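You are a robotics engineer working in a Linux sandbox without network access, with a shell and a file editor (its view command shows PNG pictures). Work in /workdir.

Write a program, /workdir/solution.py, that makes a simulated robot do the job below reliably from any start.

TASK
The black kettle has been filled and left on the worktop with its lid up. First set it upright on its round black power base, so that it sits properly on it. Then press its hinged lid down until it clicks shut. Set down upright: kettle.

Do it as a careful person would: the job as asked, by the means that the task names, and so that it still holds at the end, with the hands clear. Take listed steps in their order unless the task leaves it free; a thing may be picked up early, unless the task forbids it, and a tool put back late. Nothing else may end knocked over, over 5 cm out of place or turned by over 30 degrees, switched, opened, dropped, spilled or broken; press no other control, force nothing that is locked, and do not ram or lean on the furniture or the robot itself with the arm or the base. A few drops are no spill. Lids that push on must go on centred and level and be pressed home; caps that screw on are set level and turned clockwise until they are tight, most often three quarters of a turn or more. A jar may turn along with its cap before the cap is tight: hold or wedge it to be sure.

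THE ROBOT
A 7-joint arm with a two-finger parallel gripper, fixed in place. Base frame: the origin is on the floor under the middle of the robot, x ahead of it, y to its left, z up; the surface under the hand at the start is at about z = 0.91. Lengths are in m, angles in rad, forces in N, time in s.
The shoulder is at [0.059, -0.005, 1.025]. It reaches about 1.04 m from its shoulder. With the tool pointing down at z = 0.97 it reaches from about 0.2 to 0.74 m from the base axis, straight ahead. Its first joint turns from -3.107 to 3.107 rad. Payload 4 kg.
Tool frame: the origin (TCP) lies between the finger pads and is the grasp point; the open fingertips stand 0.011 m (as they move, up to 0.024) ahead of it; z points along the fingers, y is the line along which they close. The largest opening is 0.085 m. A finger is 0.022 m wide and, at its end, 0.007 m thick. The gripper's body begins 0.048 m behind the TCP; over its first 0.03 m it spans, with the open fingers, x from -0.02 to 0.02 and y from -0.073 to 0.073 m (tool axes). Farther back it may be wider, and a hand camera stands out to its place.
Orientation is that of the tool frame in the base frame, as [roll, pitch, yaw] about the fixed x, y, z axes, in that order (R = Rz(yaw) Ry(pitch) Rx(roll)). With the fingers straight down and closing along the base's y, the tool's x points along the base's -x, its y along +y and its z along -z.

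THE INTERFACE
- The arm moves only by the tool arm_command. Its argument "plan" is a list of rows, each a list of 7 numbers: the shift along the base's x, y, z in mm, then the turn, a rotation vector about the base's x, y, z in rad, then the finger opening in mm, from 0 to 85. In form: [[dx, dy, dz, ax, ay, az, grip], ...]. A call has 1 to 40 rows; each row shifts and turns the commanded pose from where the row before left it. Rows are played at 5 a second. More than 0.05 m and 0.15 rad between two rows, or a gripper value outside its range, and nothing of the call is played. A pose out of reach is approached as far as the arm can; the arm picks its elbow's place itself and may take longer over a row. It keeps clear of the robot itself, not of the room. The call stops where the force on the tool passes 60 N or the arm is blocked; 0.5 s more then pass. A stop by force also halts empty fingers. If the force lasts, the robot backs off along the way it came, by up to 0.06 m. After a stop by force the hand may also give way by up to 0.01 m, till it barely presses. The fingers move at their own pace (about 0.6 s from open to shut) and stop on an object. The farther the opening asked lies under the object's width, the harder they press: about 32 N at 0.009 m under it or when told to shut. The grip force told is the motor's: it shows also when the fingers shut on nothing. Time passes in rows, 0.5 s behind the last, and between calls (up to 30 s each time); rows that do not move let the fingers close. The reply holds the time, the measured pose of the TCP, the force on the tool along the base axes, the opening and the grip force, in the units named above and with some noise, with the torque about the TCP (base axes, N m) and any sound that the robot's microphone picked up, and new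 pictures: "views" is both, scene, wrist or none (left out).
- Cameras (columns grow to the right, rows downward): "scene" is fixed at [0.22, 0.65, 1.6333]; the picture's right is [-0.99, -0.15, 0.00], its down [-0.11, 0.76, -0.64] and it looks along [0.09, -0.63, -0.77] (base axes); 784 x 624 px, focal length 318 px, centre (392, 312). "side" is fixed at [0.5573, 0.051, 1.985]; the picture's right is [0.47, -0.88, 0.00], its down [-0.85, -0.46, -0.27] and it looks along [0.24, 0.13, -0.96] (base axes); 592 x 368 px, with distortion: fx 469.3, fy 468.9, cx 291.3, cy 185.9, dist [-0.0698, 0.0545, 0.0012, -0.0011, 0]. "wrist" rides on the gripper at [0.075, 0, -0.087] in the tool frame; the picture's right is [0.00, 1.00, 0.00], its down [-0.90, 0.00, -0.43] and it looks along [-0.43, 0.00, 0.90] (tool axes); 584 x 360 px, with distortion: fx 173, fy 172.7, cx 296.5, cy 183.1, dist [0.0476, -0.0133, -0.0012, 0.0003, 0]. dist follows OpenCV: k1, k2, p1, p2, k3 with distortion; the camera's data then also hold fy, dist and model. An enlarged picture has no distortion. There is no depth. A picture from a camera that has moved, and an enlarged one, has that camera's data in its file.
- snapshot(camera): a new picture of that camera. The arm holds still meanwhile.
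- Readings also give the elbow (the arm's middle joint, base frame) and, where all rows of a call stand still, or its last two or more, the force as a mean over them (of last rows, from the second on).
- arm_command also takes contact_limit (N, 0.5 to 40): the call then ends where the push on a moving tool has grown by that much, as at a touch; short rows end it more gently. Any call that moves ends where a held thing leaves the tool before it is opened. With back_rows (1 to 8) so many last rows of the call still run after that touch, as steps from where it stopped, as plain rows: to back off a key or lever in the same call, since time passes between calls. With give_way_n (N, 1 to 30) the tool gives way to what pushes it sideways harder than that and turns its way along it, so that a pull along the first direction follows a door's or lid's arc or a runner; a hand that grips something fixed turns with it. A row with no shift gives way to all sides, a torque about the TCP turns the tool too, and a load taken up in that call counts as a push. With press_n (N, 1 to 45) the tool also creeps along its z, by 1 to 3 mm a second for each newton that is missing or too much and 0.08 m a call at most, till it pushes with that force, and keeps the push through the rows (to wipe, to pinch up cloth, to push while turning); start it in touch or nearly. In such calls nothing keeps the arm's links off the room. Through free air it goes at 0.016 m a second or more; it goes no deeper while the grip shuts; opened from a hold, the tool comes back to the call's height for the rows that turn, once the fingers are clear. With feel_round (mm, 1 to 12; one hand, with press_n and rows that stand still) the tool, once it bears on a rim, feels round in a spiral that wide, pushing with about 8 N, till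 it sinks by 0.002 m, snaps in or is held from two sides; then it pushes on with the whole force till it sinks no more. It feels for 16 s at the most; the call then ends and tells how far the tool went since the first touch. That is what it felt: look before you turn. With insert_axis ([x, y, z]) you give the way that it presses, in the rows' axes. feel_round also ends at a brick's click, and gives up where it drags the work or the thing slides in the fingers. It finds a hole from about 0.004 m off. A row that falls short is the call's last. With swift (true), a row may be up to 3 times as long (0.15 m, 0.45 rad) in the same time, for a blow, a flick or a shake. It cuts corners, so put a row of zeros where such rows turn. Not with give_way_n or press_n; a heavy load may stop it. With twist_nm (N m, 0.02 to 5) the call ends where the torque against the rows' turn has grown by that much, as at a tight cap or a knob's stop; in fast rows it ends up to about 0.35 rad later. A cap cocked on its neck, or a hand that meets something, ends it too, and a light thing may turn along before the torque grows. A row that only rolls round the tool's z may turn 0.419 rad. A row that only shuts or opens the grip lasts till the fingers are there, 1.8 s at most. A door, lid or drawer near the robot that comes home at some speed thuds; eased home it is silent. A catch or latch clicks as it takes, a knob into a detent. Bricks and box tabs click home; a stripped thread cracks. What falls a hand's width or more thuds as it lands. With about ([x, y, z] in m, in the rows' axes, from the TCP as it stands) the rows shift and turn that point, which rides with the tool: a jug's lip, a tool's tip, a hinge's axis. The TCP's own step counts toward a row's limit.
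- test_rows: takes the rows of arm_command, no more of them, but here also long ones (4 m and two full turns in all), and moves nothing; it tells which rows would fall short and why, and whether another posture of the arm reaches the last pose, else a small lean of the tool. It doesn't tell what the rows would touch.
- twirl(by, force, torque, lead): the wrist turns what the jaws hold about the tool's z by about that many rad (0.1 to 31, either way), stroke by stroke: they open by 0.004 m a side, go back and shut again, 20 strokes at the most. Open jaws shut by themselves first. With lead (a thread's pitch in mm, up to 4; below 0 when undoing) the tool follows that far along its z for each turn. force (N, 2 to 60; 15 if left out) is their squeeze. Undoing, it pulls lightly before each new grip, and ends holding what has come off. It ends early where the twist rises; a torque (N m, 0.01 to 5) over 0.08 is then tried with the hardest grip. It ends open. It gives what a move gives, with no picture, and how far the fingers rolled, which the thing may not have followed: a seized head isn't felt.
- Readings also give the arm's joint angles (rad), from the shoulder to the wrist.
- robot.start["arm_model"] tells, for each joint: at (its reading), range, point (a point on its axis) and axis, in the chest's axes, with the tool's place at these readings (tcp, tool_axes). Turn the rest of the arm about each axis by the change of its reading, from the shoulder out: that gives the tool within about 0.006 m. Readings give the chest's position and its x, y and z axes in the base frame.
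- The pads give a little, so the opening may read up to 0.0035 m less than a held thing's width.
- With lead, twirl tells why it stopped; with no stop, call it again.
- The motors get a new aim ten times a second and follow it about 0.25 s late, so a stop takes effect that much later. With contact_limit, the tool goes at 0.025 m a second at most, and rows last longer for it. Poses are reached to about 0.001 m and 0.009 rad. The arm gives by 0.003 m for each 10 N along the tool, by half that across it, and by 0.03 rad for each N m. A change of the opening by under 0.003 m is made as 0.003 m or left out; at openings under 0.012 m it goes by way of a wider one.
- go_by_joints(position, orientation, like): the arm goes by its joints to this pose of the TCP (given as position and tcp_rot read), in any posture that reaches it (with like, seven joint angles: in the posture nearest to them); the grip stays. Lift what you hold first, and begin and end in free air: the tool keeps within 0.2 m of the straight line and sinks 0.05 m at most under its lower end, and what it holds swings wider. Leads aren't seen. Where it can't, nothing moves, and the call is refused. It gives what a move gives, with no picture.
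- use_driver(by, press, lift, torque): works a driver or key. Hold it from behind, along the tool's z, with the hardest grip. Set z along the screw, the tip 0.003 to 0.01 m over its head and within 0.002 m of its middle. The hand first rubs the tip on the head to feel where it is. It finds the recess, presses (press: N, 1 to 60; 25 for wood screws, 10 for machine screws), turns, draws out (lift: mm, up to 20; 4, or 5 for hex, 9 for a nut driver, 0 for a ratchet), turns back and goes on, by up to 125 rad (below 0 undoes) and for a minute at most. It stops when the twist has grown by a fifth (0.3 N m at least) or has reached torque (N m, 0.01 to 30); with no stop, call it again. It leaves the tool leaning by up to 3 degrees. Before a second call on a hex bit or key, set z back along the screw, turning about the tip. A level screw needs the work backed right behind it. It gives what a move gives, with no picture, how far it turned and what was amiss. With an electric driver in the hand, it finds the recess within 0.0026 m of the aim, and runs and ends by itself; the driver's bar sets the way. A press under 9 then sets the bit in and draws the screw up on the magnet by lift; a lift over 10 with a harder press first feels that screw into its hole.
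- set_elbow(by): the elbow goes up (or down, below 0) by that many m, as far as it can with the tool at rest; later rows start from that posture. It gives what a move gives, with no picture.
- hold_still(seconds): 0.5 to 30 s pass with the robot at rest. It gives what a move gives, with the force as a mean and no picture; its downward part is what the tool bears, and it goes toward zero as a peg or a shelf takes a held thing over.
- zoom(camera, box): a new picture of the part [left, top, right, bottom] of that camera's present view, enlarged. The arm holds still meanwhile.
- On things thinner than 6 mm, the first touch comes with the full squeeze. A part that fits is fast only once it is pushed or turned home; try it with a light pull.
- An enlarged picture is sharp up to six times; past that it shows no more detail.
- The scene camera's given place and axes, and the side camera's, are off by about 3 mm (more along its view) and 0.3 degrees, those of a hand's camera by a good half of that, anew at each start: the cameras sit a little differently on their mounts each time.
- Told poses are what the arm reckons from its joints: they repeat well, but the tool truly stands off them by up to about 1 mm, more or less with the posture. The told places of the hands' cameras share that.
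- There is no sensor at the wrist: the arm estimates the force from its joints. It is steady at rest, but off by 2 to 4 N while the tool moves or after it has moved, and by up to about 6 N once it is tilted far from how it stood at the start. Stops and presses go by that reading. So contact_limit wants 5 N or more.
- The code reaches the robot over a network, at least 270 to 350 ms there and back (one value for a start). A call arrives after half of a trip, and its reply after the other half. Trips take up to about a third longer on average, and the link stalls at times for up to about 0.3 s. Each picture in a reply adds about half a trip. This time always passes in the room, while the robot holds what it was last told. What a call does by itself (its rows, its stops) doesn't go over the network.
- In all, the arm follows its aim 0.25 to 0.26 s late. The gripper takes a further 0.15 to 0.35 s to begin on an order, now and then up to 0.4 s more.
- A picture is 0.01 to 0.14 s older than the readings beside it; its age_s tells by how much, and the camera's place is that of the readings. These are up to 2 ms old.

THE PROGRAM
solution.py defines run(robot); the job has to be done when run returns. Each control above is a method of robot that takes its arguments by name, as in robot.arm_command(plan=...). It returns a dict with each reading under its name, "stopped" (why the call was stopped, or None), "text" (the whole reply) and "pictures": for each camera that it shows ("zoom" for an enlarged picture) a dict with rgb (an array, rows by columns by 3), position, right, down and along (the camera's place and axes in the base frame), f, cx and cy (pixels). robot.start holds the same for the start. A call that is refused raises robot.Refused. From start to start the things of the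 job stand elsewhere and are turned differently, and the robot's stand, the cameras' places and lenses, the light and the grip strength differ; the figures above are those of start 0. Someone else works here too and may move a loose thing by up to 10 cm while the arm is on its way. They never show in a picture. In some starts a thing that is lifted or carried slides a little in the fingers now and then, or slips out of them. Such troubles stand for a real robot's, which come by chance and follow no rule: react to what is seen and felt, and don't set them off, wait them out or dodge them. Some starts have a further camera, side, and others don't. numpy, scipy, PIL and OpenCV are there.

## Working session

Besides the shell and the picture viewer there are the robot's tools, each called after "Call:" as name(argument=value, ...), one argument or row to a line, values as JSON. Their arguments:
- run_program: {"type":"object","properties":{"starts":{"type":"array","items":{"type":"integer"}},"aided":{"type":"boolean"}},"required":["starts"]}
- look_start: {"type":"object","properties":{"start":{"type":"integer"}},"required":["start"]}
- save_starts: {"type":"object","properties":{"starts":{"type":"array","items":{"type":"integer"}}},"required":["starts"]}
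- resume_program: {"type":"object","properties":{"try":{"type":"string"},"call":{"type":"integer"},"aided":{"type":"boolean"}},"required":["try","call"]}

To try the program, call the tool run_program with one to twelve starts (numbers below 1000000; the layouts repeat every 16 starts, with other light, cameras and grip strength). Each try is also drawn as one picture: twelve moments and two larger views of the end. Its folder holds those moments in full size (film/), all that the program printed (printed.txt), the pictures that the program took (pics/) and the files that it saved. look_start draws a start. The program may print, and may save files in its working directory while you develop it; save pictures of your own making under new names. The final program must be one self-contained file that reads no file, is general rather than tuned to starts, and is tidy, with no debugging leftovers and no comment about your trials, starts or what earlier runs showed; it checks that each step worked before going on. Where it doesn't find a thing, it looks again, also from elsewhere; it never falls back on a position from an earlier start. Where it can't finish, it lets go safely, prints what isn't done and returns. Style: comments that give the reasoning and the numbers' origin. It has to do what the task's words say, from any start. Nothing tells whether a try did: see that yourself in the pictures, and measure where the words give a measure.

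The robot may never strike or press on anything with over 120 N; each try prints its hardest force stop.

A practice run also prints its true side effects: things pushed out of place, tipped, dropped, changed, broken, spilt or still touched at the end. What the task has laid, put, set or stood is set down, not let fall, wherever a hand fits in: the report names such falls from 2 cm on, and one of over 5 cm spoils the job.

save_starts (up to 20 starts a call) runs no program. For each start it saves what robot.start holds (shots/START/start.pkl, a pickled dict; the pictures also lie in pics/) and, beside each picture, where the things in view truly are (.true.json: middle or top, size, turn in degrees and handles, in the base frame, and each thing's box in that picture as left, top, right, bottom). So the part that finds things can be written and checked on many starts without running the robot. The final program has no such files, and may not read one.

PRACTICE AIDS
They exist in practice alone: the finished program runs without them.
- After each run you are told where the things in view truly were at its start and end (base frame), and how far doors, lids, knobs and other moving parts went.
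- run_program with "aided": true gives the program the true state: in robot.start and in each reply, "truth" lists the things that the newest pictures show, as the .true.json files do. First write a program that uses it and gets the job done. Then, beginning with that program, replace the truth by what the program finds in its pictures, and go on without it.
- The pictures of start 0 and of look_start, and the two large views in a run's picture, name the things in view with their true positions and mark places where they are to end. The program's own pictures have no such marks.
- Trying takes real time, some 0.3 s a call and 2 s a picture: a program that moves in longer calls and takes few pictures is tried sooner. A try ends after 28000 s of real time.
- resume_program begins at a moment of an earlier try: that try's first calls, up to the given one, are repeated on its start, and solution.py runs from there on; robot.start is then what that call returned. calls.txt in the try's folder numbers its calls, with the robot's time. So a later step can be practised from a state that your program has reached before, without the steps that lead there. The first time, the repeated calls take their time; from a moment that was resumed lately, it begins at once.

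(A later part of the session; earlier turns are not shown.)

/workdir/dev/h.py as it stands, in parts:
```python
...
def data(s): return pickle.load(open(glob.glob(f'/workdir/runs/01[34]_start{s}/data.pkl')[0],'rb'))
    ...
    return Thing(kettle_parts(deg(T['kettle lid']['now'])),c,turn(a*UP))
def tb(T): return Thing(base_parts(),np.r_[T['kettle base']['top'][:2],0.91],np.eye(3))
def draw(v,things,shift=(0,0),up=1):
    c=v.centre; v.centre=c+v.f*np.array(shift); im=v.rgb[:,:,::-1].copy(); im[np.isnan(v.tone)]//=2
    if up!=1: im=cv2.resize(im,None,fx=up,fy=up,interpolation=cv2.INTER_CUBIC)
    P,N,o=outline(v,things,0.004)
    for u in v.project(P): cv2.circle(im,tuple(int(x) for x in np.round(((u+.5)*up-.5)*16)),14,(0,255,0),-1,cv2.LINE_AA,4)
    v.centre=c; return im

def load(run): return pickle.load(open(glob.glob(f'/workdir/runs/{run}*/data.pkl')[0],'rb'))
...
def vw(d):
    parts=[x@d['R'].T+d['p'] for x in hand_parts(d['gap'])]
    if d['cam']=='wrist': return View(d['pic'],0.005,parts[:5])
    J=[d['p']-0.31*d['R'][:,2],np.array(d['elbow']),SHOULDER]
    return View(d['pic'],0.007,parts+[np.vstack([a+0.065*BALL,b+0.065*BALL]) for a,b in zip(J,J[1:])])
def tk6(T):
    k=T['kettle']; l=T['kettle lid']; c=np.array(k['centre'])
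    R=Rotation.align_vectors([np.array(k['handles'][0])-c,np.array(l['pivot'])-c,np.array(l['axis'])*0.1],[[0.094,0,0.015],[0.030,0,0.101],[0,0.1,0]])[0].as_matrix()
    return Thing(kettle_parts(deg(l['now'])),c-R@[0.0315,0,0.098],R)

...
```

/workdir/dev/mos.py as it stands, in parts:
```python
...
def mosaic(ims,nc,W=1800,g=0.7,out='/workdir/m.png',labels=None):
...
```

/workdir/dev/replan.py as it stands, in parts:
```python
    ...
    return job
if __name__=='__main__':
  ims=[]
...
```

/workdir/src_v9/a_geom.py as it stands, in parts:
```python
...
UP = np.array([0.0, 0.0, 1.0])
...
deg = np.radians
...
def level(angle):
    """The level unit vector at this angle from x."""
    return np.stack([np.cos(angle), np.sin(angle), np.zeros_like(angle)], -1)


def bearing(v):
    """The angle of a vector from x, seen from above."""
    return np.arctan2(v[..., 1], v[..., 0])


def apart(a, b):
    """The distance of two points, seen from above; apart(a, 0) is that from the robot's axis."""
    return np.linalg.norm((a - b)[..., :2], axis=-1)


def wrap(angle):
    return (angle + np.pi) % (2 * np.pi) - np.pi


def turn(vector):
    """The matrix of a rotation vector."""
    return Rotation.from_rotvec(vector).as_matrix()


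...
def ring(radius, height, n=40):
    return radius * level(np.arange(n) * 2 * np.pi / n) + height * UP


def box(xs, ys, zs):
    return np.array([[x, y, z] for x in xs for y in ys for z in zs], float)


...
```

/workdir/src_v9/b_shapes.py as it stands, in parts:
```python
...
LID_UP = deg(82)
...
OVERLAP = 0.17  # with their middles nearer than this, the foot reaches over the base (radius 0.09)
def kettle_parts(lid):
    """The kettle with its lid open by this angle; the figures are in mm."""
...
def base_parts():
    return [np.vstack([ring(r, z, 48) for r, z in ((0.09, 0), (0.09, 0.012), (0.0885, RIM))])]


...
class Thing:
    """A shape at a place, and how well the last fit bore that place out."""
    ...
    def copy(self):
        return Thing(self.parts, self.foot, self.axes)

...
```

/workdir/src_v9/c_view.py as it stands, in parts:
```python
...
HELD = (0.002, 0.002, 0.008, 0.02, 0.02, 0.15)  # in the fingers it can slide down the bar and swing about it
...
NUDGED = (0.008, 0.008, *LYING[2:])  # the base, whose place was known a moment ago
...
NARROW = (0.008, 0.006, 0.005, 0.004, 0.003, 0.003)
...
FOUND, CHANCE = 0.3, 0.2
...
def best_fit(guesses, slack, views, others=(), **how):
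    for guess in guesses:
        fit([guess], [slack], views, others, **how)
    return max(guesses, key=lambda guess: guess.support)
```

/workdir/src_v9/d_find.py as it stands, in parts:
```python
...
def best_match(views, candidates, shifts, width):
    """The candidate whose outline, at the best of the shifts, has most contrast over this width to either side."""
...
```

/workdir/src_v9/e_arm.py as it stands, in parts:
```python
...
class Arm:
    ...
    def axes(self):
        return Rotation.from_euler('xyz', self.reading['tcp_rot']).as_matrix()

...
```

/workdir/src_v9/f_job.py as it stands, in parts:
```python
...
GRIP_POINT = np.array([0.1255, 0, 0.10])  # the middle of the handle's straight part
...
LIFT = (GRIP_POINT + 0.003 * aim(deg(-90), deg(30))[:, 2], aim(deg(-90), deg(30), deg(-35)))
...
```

View /workdir/m.png

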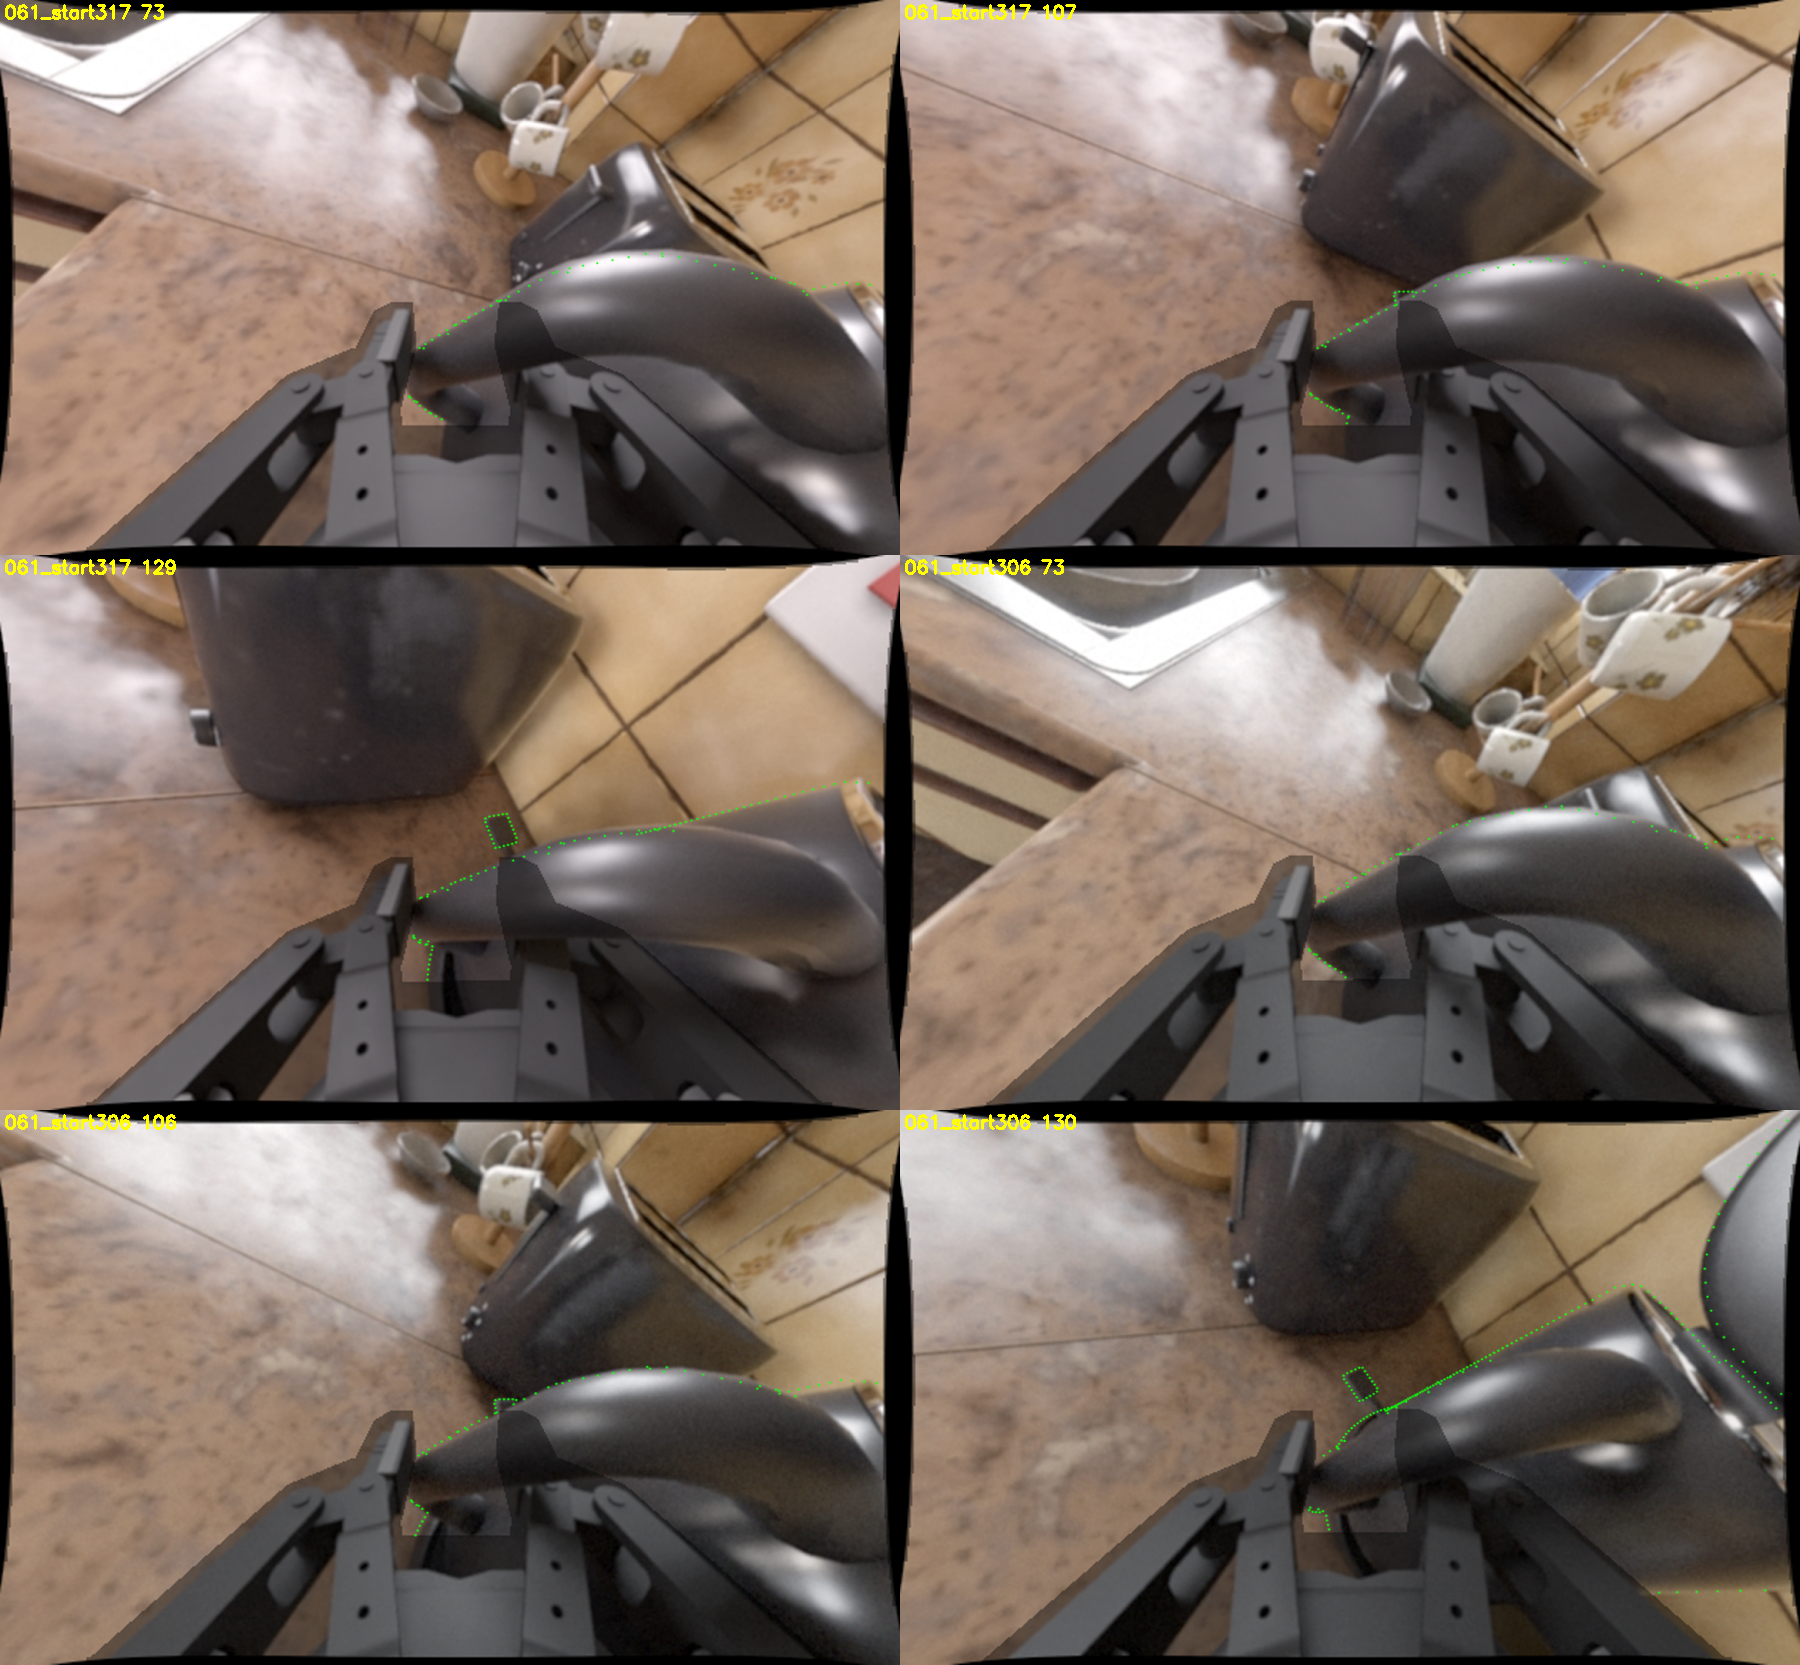

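```bash
cd /workdir/dev && cat > u3.py <<'E'
from h import *
import sys
def lean(R):
    y=bearing(R[:,0]); return np.degrees([R[:,2]@level(y),R[:,2]@level(y+np.pi/2)])
def pairs(run):
    D=load(run); out=[]; skew=np.zeros(2); ready=None
    for i,d in enumerate(D):
        if d.get('tag')=='ready': skew=d['skew']
        if d.get('tag')=='hold' and D[i-1]['cam']=='wrist' and d['cam']=='scene': out.append((D[i-1],d,skew))
    return out
def TB(T): return Thing(base_parts(),np.r_[(T['kettle base'].get('top') or T['kettle base']['centre'])[:2],0.91],np.eye(3))
def replay(run,wrist=True,held=HELD,werr=0.005,verbose=False,reaches=NARROW[1:]):
    hold=LIFT; E=[]
    for w,s,skew in pairs(run):
        vs=vw(s); vs.mount_error=0.002; vs.centre+=vs.f*skew
        v=vw(w); v.mount_error=werr
        views=[v,vs] if wrist else [vs]
        tcp,A=s['p'],s['R']; axes0=A@hold[1].T; parts=kettle_parts(LID_UP)
        pinch=tcp+A@LIFT[1].T@(GRIP_POINT-LIFT[0]); pivot=np.array([GRIP_POINT[0],0,hold[0][2]])
        swings=[turn(a*UP)@axes0 for a in deg([0,*range(-30,31,2)])]
        as_before,*swung=(Thing(parts,pinch-x@pivot,x) for x in swings)
        slipped=best_match(views,swung,box([0],[0],np.arange(-0.03,0.007,0.003)),0.003)
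        as_before.pivot=slipped.pivot=pivot
        seen=best_fit([as_before,slipped],held,views,reaches=reaches)
        if seen.support>FOUND: hold=(tcp-seen.foot)@seen.axes,seen.axes.T@A
        K=tk6(s['truth']); e=np.r_[(seen.foot-K.foot)*1000,np.degrees(wrap(seen.yaw-K.yaw)),lean(seen.axes)-lean(K.axes),seen.support]
        E.append(e)
        if verbose: print('%5.1f'%s['time'],e.round(1),lean(K.axes).round(1))
    return np.array(E)
if __name__=='__main__':
  for run in sys.argv[1:]:
    for name,kw in (('scene',dict(wrist=False)),('both',{}),('both loose',dict(held=(0.002,0.002,0.008,0.05,0.05,0.15))),('both loose w.015',dict(held=(0.002,0.002,0.008,0.05,0.05,0.15),werr=0.015)),('tight pinch',dict(held=(0.001,0.001,0.008,0.05,0.05,0.15),werr=0.015))):
        E=replay(run,**kw); print(run,'%-18s'%name,'mean',E.mean(0).round(2),'max',abs(E[:,:6]).max(0).round(1),'smin %.2f'%E[:,6].min())
E
time python3 u3.py 061_start317 061_start306
```

```text
061_start317 scene              mean [-0.73  1.34 -1.98  1.89 -0.4  -1.68  0.45] max [12.9  6.7  6.1  5.7  1.3  6.5] smin 0.37
061_start317 both               mean [-0.62  1.4  -0.14  0.19 -0.54  0.16  0.47] max [9.  6.  2.7 2.9 1.3 2.3] smin 0.42
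061_start317 both loose         mean [ 0.12  2.23 -0.29  0.41 -0.81  0.39  0.47] max [5.9 6.1 2.6 2.7 2.2 1.9] smin 0.42
061_start317 both loose w.015   mean [ 0.18  1.67 -0.46  0.51 -0.5   0.28  0.48] max [5.8 6.  3.4 3.  1.4 1.9] smin 0.42
061_start317 tight pinch        mean [-0.22  0.84 -0.08  0.47 -0.42  0.2   0.47] max [6.6 5.3 4.7 3.2 1.4 1.9] smin 0.42
061_start306 scene              mean [ 3.39 -1.34  1.13  0.86  0.96  0.59  0.65] max [14.8  7.4 13.2  1.5  5.9  6.7] smin 0.22
061_start306 both               mean [ 3.59 -1.55  0.85  1.02  0.93  0.47  0.62] max [15.3  7.5 11.1  1.4  6.1  4.8] smin 0.34
061_start306 both loose         mean [ 2.55 -0.96  2.03  0.98  0.41  0.15  0.64] max [9.  3.7 5.6 1.4 2.7 2.9] smin 0.38
061_start306 both loose w.015   mean [ 3.28 -1.3   1.27  1.06  0.82  0.38  0.63] max [12.4  6.4  9.4  1.4  4.9  3.8] smin 0.37
061_start306 tight pinch        mean [ 2.9  -1.32  2.22  1.18  0.73  0.22  0.63] max [11.4  5.6  7.   1.6  4.3  3.3] smin 0.36
real	0m38.513s
user	0m38.507s
sys	0m0.474s
```

```bash
cd /workdir/dev && python3 - <<'E'
from u3 import *
for run in ('061_start317','061_start306'):
    replay(run,held=(0.002,0.002,0.008,0.05,0.05,0.15),verbose=True); print()
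E
grep -v swing ../runs/061_start306/log.txt | cut -c1-175 | sed -e 's/ lid82//' -e 's/  */ /g' | tail -12
```

```text
 59.9 [ 1.9  4.9 -1.5  1.9 -0.2  0.7  0.5] [1.3 0.1]
 64.3 [ 2.9  4.6 -1.2  1.6 -0.4  1.3  0.4] [1.4 0.1]
 68.8 [ 2.   3.7 -1.6  1.3 -0.9  1.3  0.4] [0.5 0.2]
 73.1 [ 5.9  6.1 -2.6  2.7 -1.4  1.9  0.5] [-0.  0.]
 76.6 [ 4.9  5.  -1.3  1.9 -1.1  1.9  0.5] [1.3 0.1]
 79.9 [ 2.6  3.5 -0.3  1.  -1.   1.5  0.5] [ 0.7 -0.1]
 83.1 [ 2.6  2.8 -1.4  1.  -1.   1.2  0.5] [ 1.1 -0. ]
 86.4 [ 0.9  2.2 -0.8  0.3 -1.   0.9  0.4] [1.3 0.2]
 89.7 [ 1.1  1.7 -0.1  0.6 -0.8  0.5  0.4] [0.2 1.2]
 93.7 [ 1.2  2.2 -1.2  0.6 -1.1  0.8  0.4] [0.1 1.2]
 97.1 [ 0.5  1.7 -0.9  0.8 -0.5  0.1  0.4] [0.3 0.9]
100.6 [-0.8  0.7  1.  -0.2 -0.3  0.3  0.5] [-0.1  1.3]
103.9 [-1.8  0.1  1.  -0.9 -0.1  0.3  0.5] [-0.4  1.1]
107.2 [ 0.9  0.8 -0.9  0.6 -0.  -0.4  0.5] [-0.1  1.2]
110.4 [-1.6 -2.5  1.7 -1.3  0.4 -0.1  0.5] [-0.5  1.9]
114.0 [-2.3  0.2  1.1 -1.  -0.4  0.1  0.5] [0.1 2.7]
117.9 [-3.3 -0.6  1.3 -0.4  0.  -0.6  0.5] [-0.4  4. ]
122.2 [-4.2  2.4 -0.7 -0.6 -2.  -1.   0.5] [0.6 5.5]
125.9 [-4.6  3.1  0.6 -0.5 -2.2 -1.2  0.5] [0.7 6.2]
128.8 [-5.3  1.8  1.2 -0.5 -2.1 -1.5  0.5] [1.1 6.3]
131.6 [-0.9  2.1  0.7 -0.5 -0.8  0.2  0.5] [0.2 2.9]

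 54.6 [ 0.7 -1.5  1.3  0.2 -0.1 -0.1  0.7] [1.3 0.1]
 59.5 [ 0.8  0.   2.1  0.8 -0.1 -0.1  0.7] [ 0.9 -0.1]
 64.7 [ 1.7 -1.   2.7  0.9  0.3 -0.2  0.7] [-0.3  0.1]
 69.1 [ 2.3 -1.5  2.4  0.8  0.5 -0.2  0.7] [-0.   0.2]
 72.6 [ 1.4 -0.9  3.4  0.7  0.4 -0.1  0.7] [-0.4  0.1]
 75.8 [ 1.9 -1.1  2.3  1.   0.3 -0.1  0.7] [-0.6  0. ]
 79.1 [ 2.8 -1.3  2.6  1.1  0.6 -0.1  0.7] [-0.6  0. ]
 82.4 [2.3 0.  2.9 1.3 0.2 0.1 0.7] [-0.1  0.1]
 85.6 [ 2.5 -0.7  2.6  1.3  0.5 -0.   0.7] [-0.5  0.2]
 88.9 [ 3.  -0.5  3.1  1.1  0.4  0.1  0.7] [-0.3 -0.1]
 93.1 [ 2.6 -0.8  2.4  0.9  0.3 -0.   0.7] [-0.4  0.1]
 96.5 [ 2.7 -2.   4.   1.4  0.9 -0.4  0.7] [-0.6  0.7]
 99.6 [ 3.9 -0.6  4.   1.4  0.9  0.1  0.7] [-1.1  0.4]
103.1 [ 3.5 -1.   2.8  1.4  0.5 -0.   0.6] [-0.6  0.6]
106.4 [ 2.2 -0.5  2.7  1.3  0.2 -0.1  0.6] [-0.4  0.8]
110.1 [ 3.1 -0.8  3.   1.4  0.5  0.1  0.6] [-0.6  1.1]
114.1 [ 2.4 -1.4  2.9  1.2  0.5 -0.1  0.7] [-0.4  2.2]
118.9 [ 1.8 -0.7  1.6  0.9  0.   0.   0.6] [0.7 2.4]
123.2 [ 1.3 -1.2  1.3  0.9  0.1 -0.2  0.6] [0.1 1.3]
126.5 [ 3.7  0.5  0.7  0.1 -0.4  2.   0.4] [-1.1 -4.7]
129.6 [ 9.  -3.7 -5.6  0.7  2.7  2.9  0.4] [-4.8 -7. ]
132.6 [ 0.6 -0.5 -0.4  0.5 -0.4 -0.   0.6] [-4.7 -7.1]

 99.6 hold K [818 -72 936] y132 ln[-0.2 0.5] s0.71 B s0.73 k-b[ 8 49 26] | eK[4 0 4] ey1.4 eB[ 4 -5] T k-b[ 9 45 22] ln[-1.1 0.4] by55 n39 | F[ 0 2 -12] g44.8/
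103.1 hold K [824 -87 937] y133 ln[0. 0.4] s0.66 B s0.78 k-b[15 35 27] | eK[ 3 -1 4] ey1.4 eB[ 4 -5] T k-b[16 31 24] ln[-0.6 0.6] by55 n48 | F[ 0 1 -11] g44.8
106.4 hold K [ 827 -100 937] y133 ln[0. 0.6] s0.67 B s0.74 k-b[18 21 27] | eK[2 0 4] ey1.3 eB[ 4 -5] T k-b[20 17 23] ln[-0.4 0.8] by55 n53 | F[ -1 3 -10] g44.8
110.1 hold K [ 828 -102 937] y128 ln[0. 1.1] s0.70 B s0.73 k-b[18 20 27] | eK[3 0 4] ey1.3 eB[ 4 -5] T k-b[20 16 24] ln[-0.6 1.1] by55 n54 | F[ 0 4 -10] g44.8
114.1 hold K [ 829 -105 936] y124 ln[0.1 2. ] s0.74 B s0.74 k-b[20 16 26] | eK[ 2 -1 3] ey1.0 eB[ 4 -5] T k-b[22 13 23] ln[-0.4 2.2] by55 n55 | F[ -1 2 -12] g4
118.9 hold K [ 827 -112 939] y118 ln[0.7 2.3] s0.74 B s0.74 k-b[19 12 29] | eK[2 0 2] ey0.9 eB[ 5 -4] T k-b[21 9 26] ln[0.7 2.4] by57 n56 | F[ 0 4 -11] g44.4/2
123.2 hold K [ 825 -115 936] y113 ln[0.2 1.2] s0.71 B s0.72 k-b[17 11 26] | eK[ 2 -1 2] ey1.0 eB[ 5 -4] T k-b[19 8 24] ln[0.1 1.3] by59 n57 | F[ 1 3 -10] g44.
126.5 hold K [ 814 -127 927] y117 ln[ 1.3 -1.6] s0.34 B s0.71 k-b[ 6 7 17] | eK[ 8 -3 -6] ey0.4 eB[ 4 -4] T k-b[ 2 6 23] ln[-1.1 -4.7] by65 n60 | F[ 0 2 -10] 
129.6 hold K [ 814 -127 937] y117 ln[ 0.3 -0. ] s0.25 B s0.70 k-b[ 5 7 27] | eK[12 -6 1] ey-2.6 eB[ 5 -5] T k-b[-2 9 26] ln[-4.8 -7. ] by65 n63 | F[ 1 3 -11]
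132.6 hold K [ 808 -134 939] y117 ln[0.5 0.1] s0.22 B s0.71 k-b[-1 1 29] | eK[ 5 -9 2] ey-6.2 eB[ 5 -4] T k-b[-1 6 26] ln[-4.7 -7.1] by66 n65 | F[ -1 5 -10] g
 STOP stopped in row 7: the force on the tool changed by as much as was asked; the commanded pos
136.0 down K [ 808 -134 933] y117 ln[1.6 0.7] s0.22 B s0.71 k-b[-1 1 23] | eK[-1 -7 -2] ey-8.7 eB[ 4 -3] T k-b[ 4 5 25] ln[-1.2 -7.3] by66 | F[ 0 4 -8] g40.9/18
```

```bash
cd /workdir/dev && cat > u4.py <<'E'
from u3 import *
ims=[];L=[]
for run,ts in (('060_start317',(99.5,102.3,116.3)),('061_start317',(131.6,)),('057_start221',None),):
    D=[d for d in load(run) if d.get('tag')=='hold']
    if ts is None:
        P=np.array([TB(d['truth']).foot for d in D]); j=np.linalg.norm(np.diff(P,axis=0),axis=1).argmax(); S=D[j:j+2]
    else: S=[min(D,key=lambda d:abs(d['time']-t)) for t in ts]
    for d in S:
        v=vw(d); T=d['truth']
        ims.append(draw(v,[tk6(T),TB(T)],shift=d['skew'],up=2)); L.append('%s %.0f'%(run,d['time']))
mosaic(ims,3,labels=L)
E
python3 u4.py
```

```text
(no output)
```

View /workdir/m.png

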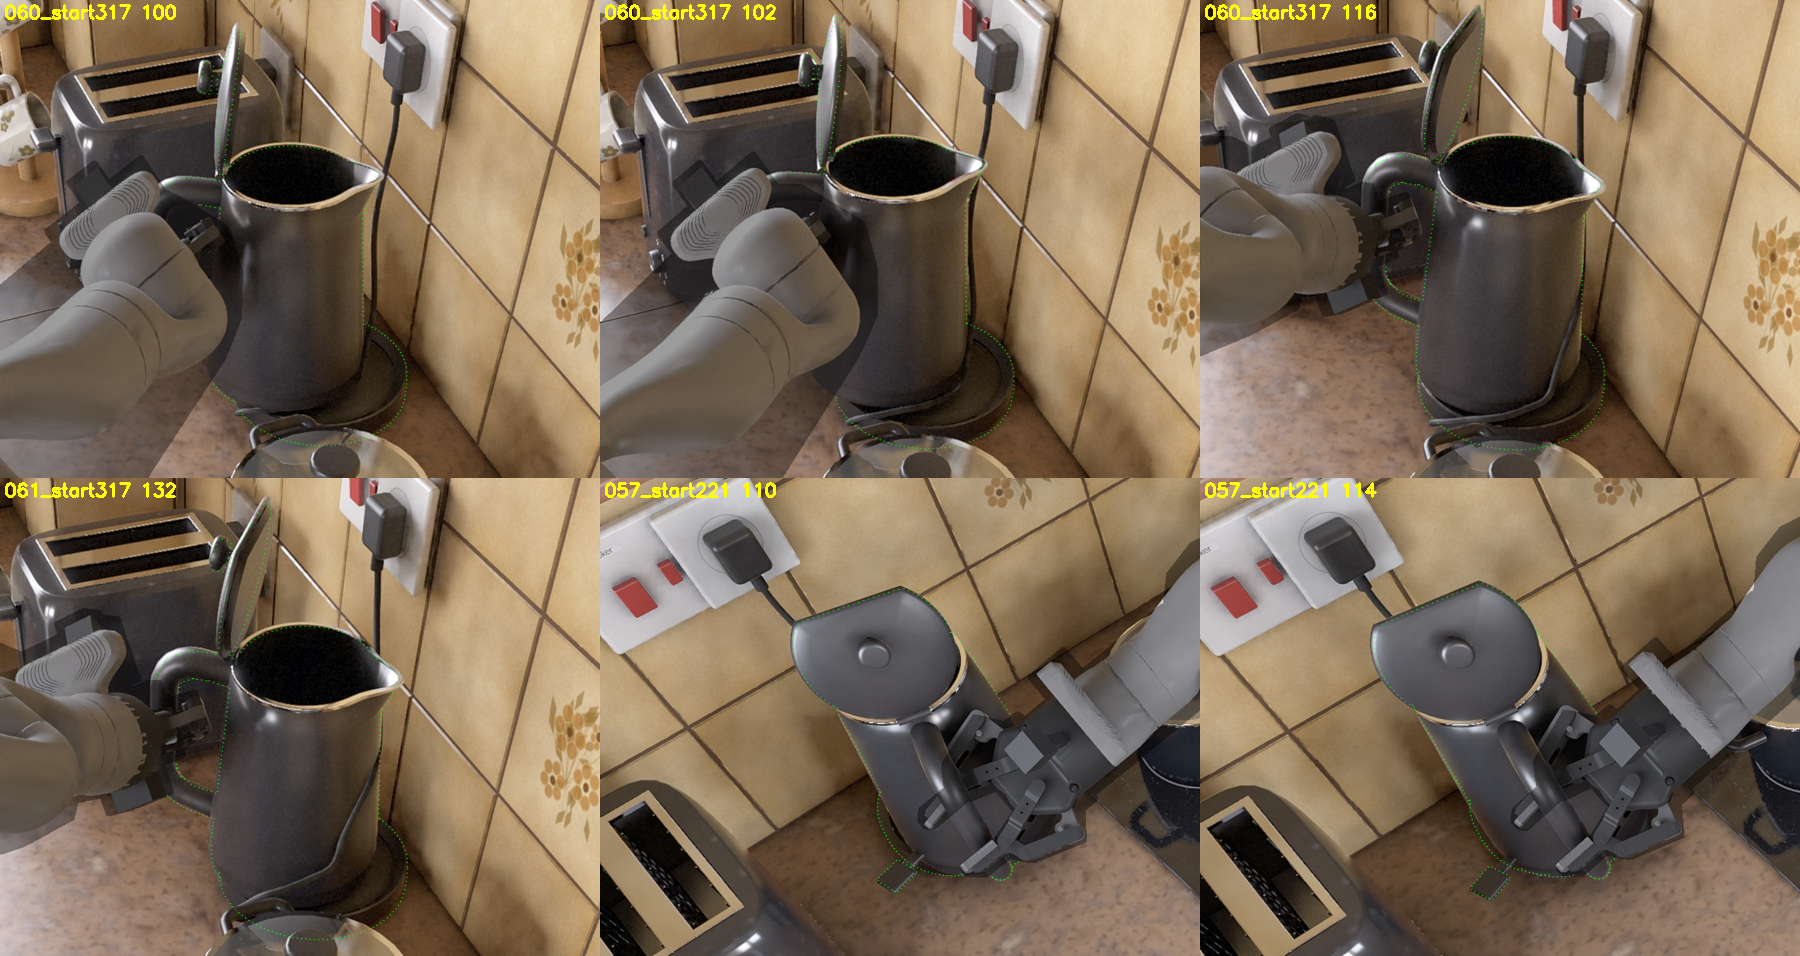

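```bash
cd /workdir/dev && cat > u5.py <<'E'
from u3 import *
from multiprocessing import Pool
import os
def seqs(run):
    D=pickle.load(open(f'/workdir/runs/{run}/data.pkl','rb')); out=[]; cur=None
    for d in D:
        if d.get('tag')=='ready': cur=[]; out.append(cur); skew=d['skew']
        if d.get('tag')=='hold' and d['cam']=='scene' and cur is not None and 'kettle base' in d['truth'] and 'kettle lid' in d['truth']: cur.append((d,skew))
    return [s for s in out if len(s)>3]
def track(seq,mode,seed=0):
    rng=np.random.default_rng(seed); base=TB(seq[0][0]['truth']); E=[]; bias=rng.normal(0,0.002,3)
    for d,skew in seq:
        v=vw(d); v.mount_error=0.002; v.centre+=v.f*skew; K=tk6(d['truth']); K.foot=K.foot+bias
        n=best_fit([base.copy()],NUDGED,[v],[K]); s0=n.support
        if mode and n.support<mode[0] and apart(K.foot,base.foot)<OVERLAP:
            g=best_fit([Thing(base.parts,base.foot+o,base.axes) for o in ring(0.018,0,6)],NUDGED,[v],[K])
            if g.support>n.support+mode[1]: n=g
        if n.support>FOUND: base.foot=n.foot
        E.append((apart(base.foot,TB(d['truth']).foot)*1000,s0,n.support,n.seen,apart(K.foot,base.foot)*1000))
    return np.array(E)
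def job(run):
    L=[]
    try: S=seqs(run)
    except Exception as e: return run,[]
    for s in S:
        L.append([track(s,m) for m in (None,(FOUND,0.05),(FOUND,0.12),(1,0.1))])
    return run,L
if __name__=='__main__':
    runs=sorted(p.split('/')[-2] for p in glob.glob('/workdir/runs/0[456]*/data.pkl') if p.split('/')[-2][:3] in ('043','044','045','046','047','048','049','050','051','054','055','056','057','060','061'))
    with Pool(os.cpu_count()) as P:
        for run,L in P.imap(job,runs):
            for Es in L: print('%-14s n%2d'%(run,len(Es[0])),' | '.join('max %4.1f end %4.1f'%(E[:,0].max(),E[-1,0]) for E in Es))
E
nproc; time python3 u5.py
```

```text
2
043_start109   n14 max  4.5 end  3.4 | max  4.5 end  3.4 | max  4.5 end  3.4 | max  4.5 end  3.4
043_start13    n16 max  2.7 end  2.1 | max  2.7 end  2.1 | max  2.7 end  2.1 | max  2.7 end  2.1
043_start13    n 7 max  3.3 end  3.3 | max  3.3 end  3.3 | max  3.3 end  3.3 | max  3.3 end  3.3
043_start13    n10 max 17.4 end  3.9 | max 17.4 end  3.9 | max 17.4 end  3.9 | max 17.4 end  3.9
044_start13    n16 max  3.7 end  2.7 | max  3.7 end  2.7 | max  3.7 end  2.7 | max  3.7 end  2.7
044_start14    n 8 max 41.7 end 41.7 | max 18.2 end 18.2 | max 18.2 end 18.2 | max 18.2 end 18.2
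044_start14    n10 max 38.4 end 38.4 | max 22.4 end  5.8 | max 22.4 end 22.4 | max 22.4 end 22.4
044_start14    n14 max  3.8 end  2.5 | max  3.8 end  2.5 | max  3.8 end  2.5 | max  3.8 end  2.5
044_start2     n14 max  4.7 end  1.7 | max  4.7 end  1.7 | max  4.7 end  1.7 | max  4.7 end  1.7
044_start45    n12 max  4.4 end  4.0 | max 10.8 end  3.9 | max 10.8 end  3.9 | max 10.8 end  3.9
045_start14    n20 max  3.8 end  3.7 | max 30.6 end  3.7 | max 30.6 end  3.7 | max 30.6 end  3.7
045_start34    n21 max  6.4 end  2.4 | max  6.4 end  2.4 | max  6.4 end  2.4 | max  6.4 end  2.4
045_start46    n18 max  4.2 end  1.4 | max  4.2 end  1.4 | max  4.2 end  1.4 | max  4.2 end  1.4
045_start61    n20 max  8.9 end  2.7 | max 20.5 end  2.7 | max 20.5 end  2.7 | max 20.5 end  2.7
045_start62    n18 max  4.0 end  3.7 | max 22.8 end  3.7 | max 22.8 end  3.7 | max 22.8 end  3.7
051_start40    n 5 max  9.3 end  9.3 | max  9.3 end  9.3 | max  9.3 end  9.3 | max  9.3 end  9.3
051_start40    n 9 max 35.7 end 35.7 | max  8.5 end  8.5 | max  8.5 end  8.5 | max  8.5 end  8.5
051_start40    n 8 max  9.1 end  8.2 | max  9.1 end  8.2 | max  9.1 end  8.2 | max  9.1 end  8.2
051_start43    n 9 max  2.7 end  2.7 | max  2.7 end  2.7 | max  2.7 end  2.7 | max  2.7 end  2.7
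054_start221   n21 max  4.6 end  2.3 | max  8.3 end  2.3 | max  8.3 end  2.3 | max  8.3 end  2.3
054_start224   n23 max 15.1 end 15.1 | max 15.1 end 15.1 | max 15.1 end 15.1 | max 15.1 end 15.1
054_start224   n 6 max  6.4 end  6.4 | max  6.4 end  6.4 | max  6.4 end  6.4 | max  6.4 end  6.4
054_start224   n20 max  8.8 end  5.7 | max 10.0 end  5.7 | max 10.0 end  5.7 | max 10.0 end  5.7
057_start112   n12 max  5.8 end  5.1 | max  5.8 end  5.1 | max  5.8 end  5.1 | max  5.8 end  5.1
057_start125   n21 max  3.4 end  1.7 | max 12.9 end  1.7 | max 12.9 end  1.7 | max 31.6 end  1.7
057_start221   n21 max 21.4 end 21.0 | max 17.1 end  2.3 | max 17.1 end  2.3 | max 17.1 end  2.3
057_start221   n 5 max  2.3 end  2.3 | max 23.5 end 22.5 | max 23.5 end 22.5 | max 23.5 end 22.5
057_start221   n17 max  6.6 end  2.6 | max 24.9 end  2.6 | max 24.9 end  2.6 | max 24.9 end  2.7
057_start224   n12 max  8.3 end  8.3 | max  8.3 end  8.3 | max  8.3 end  8.3 | max  8.3 end  8.3
060_start317   n19 max 17.9 end 17.6 | max  5.5 end  5.0 | max  5.5 end  5.0 | max 31.4 end 31.4
060_start317   n 6 max  2.5 end  2.4 | max  2.5 end  2.4 | max  2.5 end  2.4 | max 28.7 end  2.4
060_start317   n16 max  5.4 end  5.4 | max  5.4 end  5.4 | max  5.4 end  5.4 | max 29.3 end 29.3
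061_start306   n22 max  6.6 end  6.6 | max  6.6 end  6.6 | max  6.6 end  6.6 | max  6.6 end  6.6
061_start317   n21 max 22.4 end 22.4 | max  7.5 end  7.5 | max  7.5 end  7.5 | max 33.4 end 33.4
real	0m45.226s
user	1m26.391s
sys	0m1.742s
```

```bash
cd /workdir/dev && cat > u6.py <<'E'
from u5 import *
def track2(run,seq):
    rng=np.random.default_rng(0); base=TB(seq[0][0]['truth']); out=[]; bias=rng.normal(0,0.002,3); last=None
    for d,skew in seq:
        v=vw(d); v.mount_error=0.002; v.centre+=v.f*skew; K=tk6(d['truth']); K.foot=K.foot+bias; B=TB(d['truth'])
        n=best_fit([base.copy()],NUDGED,[v],[K]); 
        if n.support<FOUND and apart(K.foot,base.foot)<OVERLAP:
            g=best_fit([Thing(base.parts,base.foot+o,base.axes) for o in ring(0.018,0,6)],NUDGED,[v],[K])
            if g.support>FOUND:
                out.append('%-13s t%3.0f kb%3.0f old s%.2f n%3d e%4.1f | new s%.2f n%3d e%4.1f away%4.0f %s'%(run,d['time'],apart(K.foot,base.foot)*1000,n.support,n.seen,apart(base.foot,B.foot)*1000,g.support,g.seen,apart(g.foot,B.foot)*1000,(apart(K.foot,g.foot)-apart(K.foot,base.foot))*1000,'GOOD' if apart(g.foot,B.foot)<apart(base.foot,B.foot)-0.003 else 'bad' if apart(g.foot,B.foot)>0.008 else ''))
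                if apart(g.foot,B.foot)<0.009: n=g
        if n.support>FOUND: base.foot=n.foot
    return out
def job(run):
    try: S=seqs(run)
    except Exception as e: return []
    return sum([track2(run,s) for s in S],[])
if __name__=='__main__':
    runs=sorted(p.split('/')[-2] for p in glob.glob('/workdir/runs/0[456]*/data.pkl') if int(p.split('/')[-2][:3])>42)
    with Pool(2) as P:
        for L in P.imap(job,runs):
            for l in L: print(l)
E
python3 u6.py
```

```text
044_start14   t 79 kb 87 old s0.07 n 47 e41.7 | new s0.40 n 53 e18.2 away  24 GOOD
044_start14   t182 kb 69 old s0.30 n 34 e31.2 | new s0.43 n 32 e14.5 away  17 GOOD
044_start14   t185 kb 34 old s0.29 n 39 e38.4 | new s0.37 n 37 e34.9 away   2 GOOD
044_start45   t 69 kb138 old s0.00 n  0 e 3.0 | new s0.39 n  9 e10.8 away  -6 bad
045_start14   t 85 kb 60 old s0.00 n  0 e 3.7 | new s0.55 n 38 e30.6 away -22 bad
045_start14   t 88 kb 44 old s0.23 n 12 e 3.7 | new s0.55 n 38 e23.2 away  -7 bad
045_start61   t 78 kb154 old s0.00 n  0 e 3.9 | new s0.32 n 10 e20.5 away  -6 bad
045_start61   t 84 kb116 old s0.08 n  2 e 3.9 | new s0.34 n 13 e22.1 away -17 bad
045_start61   t 88 kb 98 old s0.23 n  7 e 3.9 | new s0.38 n 17 e14.2 away  -7 bad
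045_start62   t 81 kb 61 old s0.00 n  0 e 2.9 | new s0.35 n 11 e22.7 away -11 bad
045_start62   t 84 kb 45 old s0.23 n 18 e 4.0 | new s0.58 n 36 e22.4 away  -7 bad
051_start40   t271 kb151 old s0.25 n 31 e15.4 | new s0.69 n 35 e 6.4 away  17 GOOD
051_start40   t274 kb146 old s0.25 n 33 e19.4 | new s0.72 n 36 e 8.5 away  21 GOOD
054_start221  t109 kb 48 old s0.22 n  4 e 3.8 | new s0.43 n 28 e 8.3 away -10 bad
054_start224  t289 kb156 old s0.00 n  0 e 6.8 | new s0.35 n  7 e10.0 away -17 bad
057_start125  t168 kb 98 old s0.00 n  0 e 3.4 | new s0.37 n 12 e12.9 away  -8 bad
057_start125  t171 kb 80 old s0.00 n  0 e 3.4 | new s0.37 n 11 e17.8 away  10 bad
057_start125  t174 kb 61 old s0.00 n  0 e 3.4 | new s0.41 n 39 e15.9 away -17 bad
057_start221  t117 kb 20 old s0.12 n 31 e21.4 | new s0.45 n 36 e 0.8 away  16 GOOD
057_start221  t215 kb168 old s0.26 n 25 e 2.3 | new s0.39 n 28 e23.5 away  19 bad
057_start221  t309 kb 97 old s0.21 n  4 e 1.5 | new s0.33 n 12 e 9.7 away  -8 bad
057_start221  t316 kb 61 old s0.27 n  9 e 1.5 | new s0.42 n 26 e23.1 away -24 bad
060_start317  t102 kb 21 old s0.24 n 56 e17.9 | new s0.42 n 62 e 3.2 away  15 GOOD
061_start317  t132 kb 12 old s0.19 n 65 e22.4 | new s0.36 n 61 e 7.5 away   6 GOOD
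```

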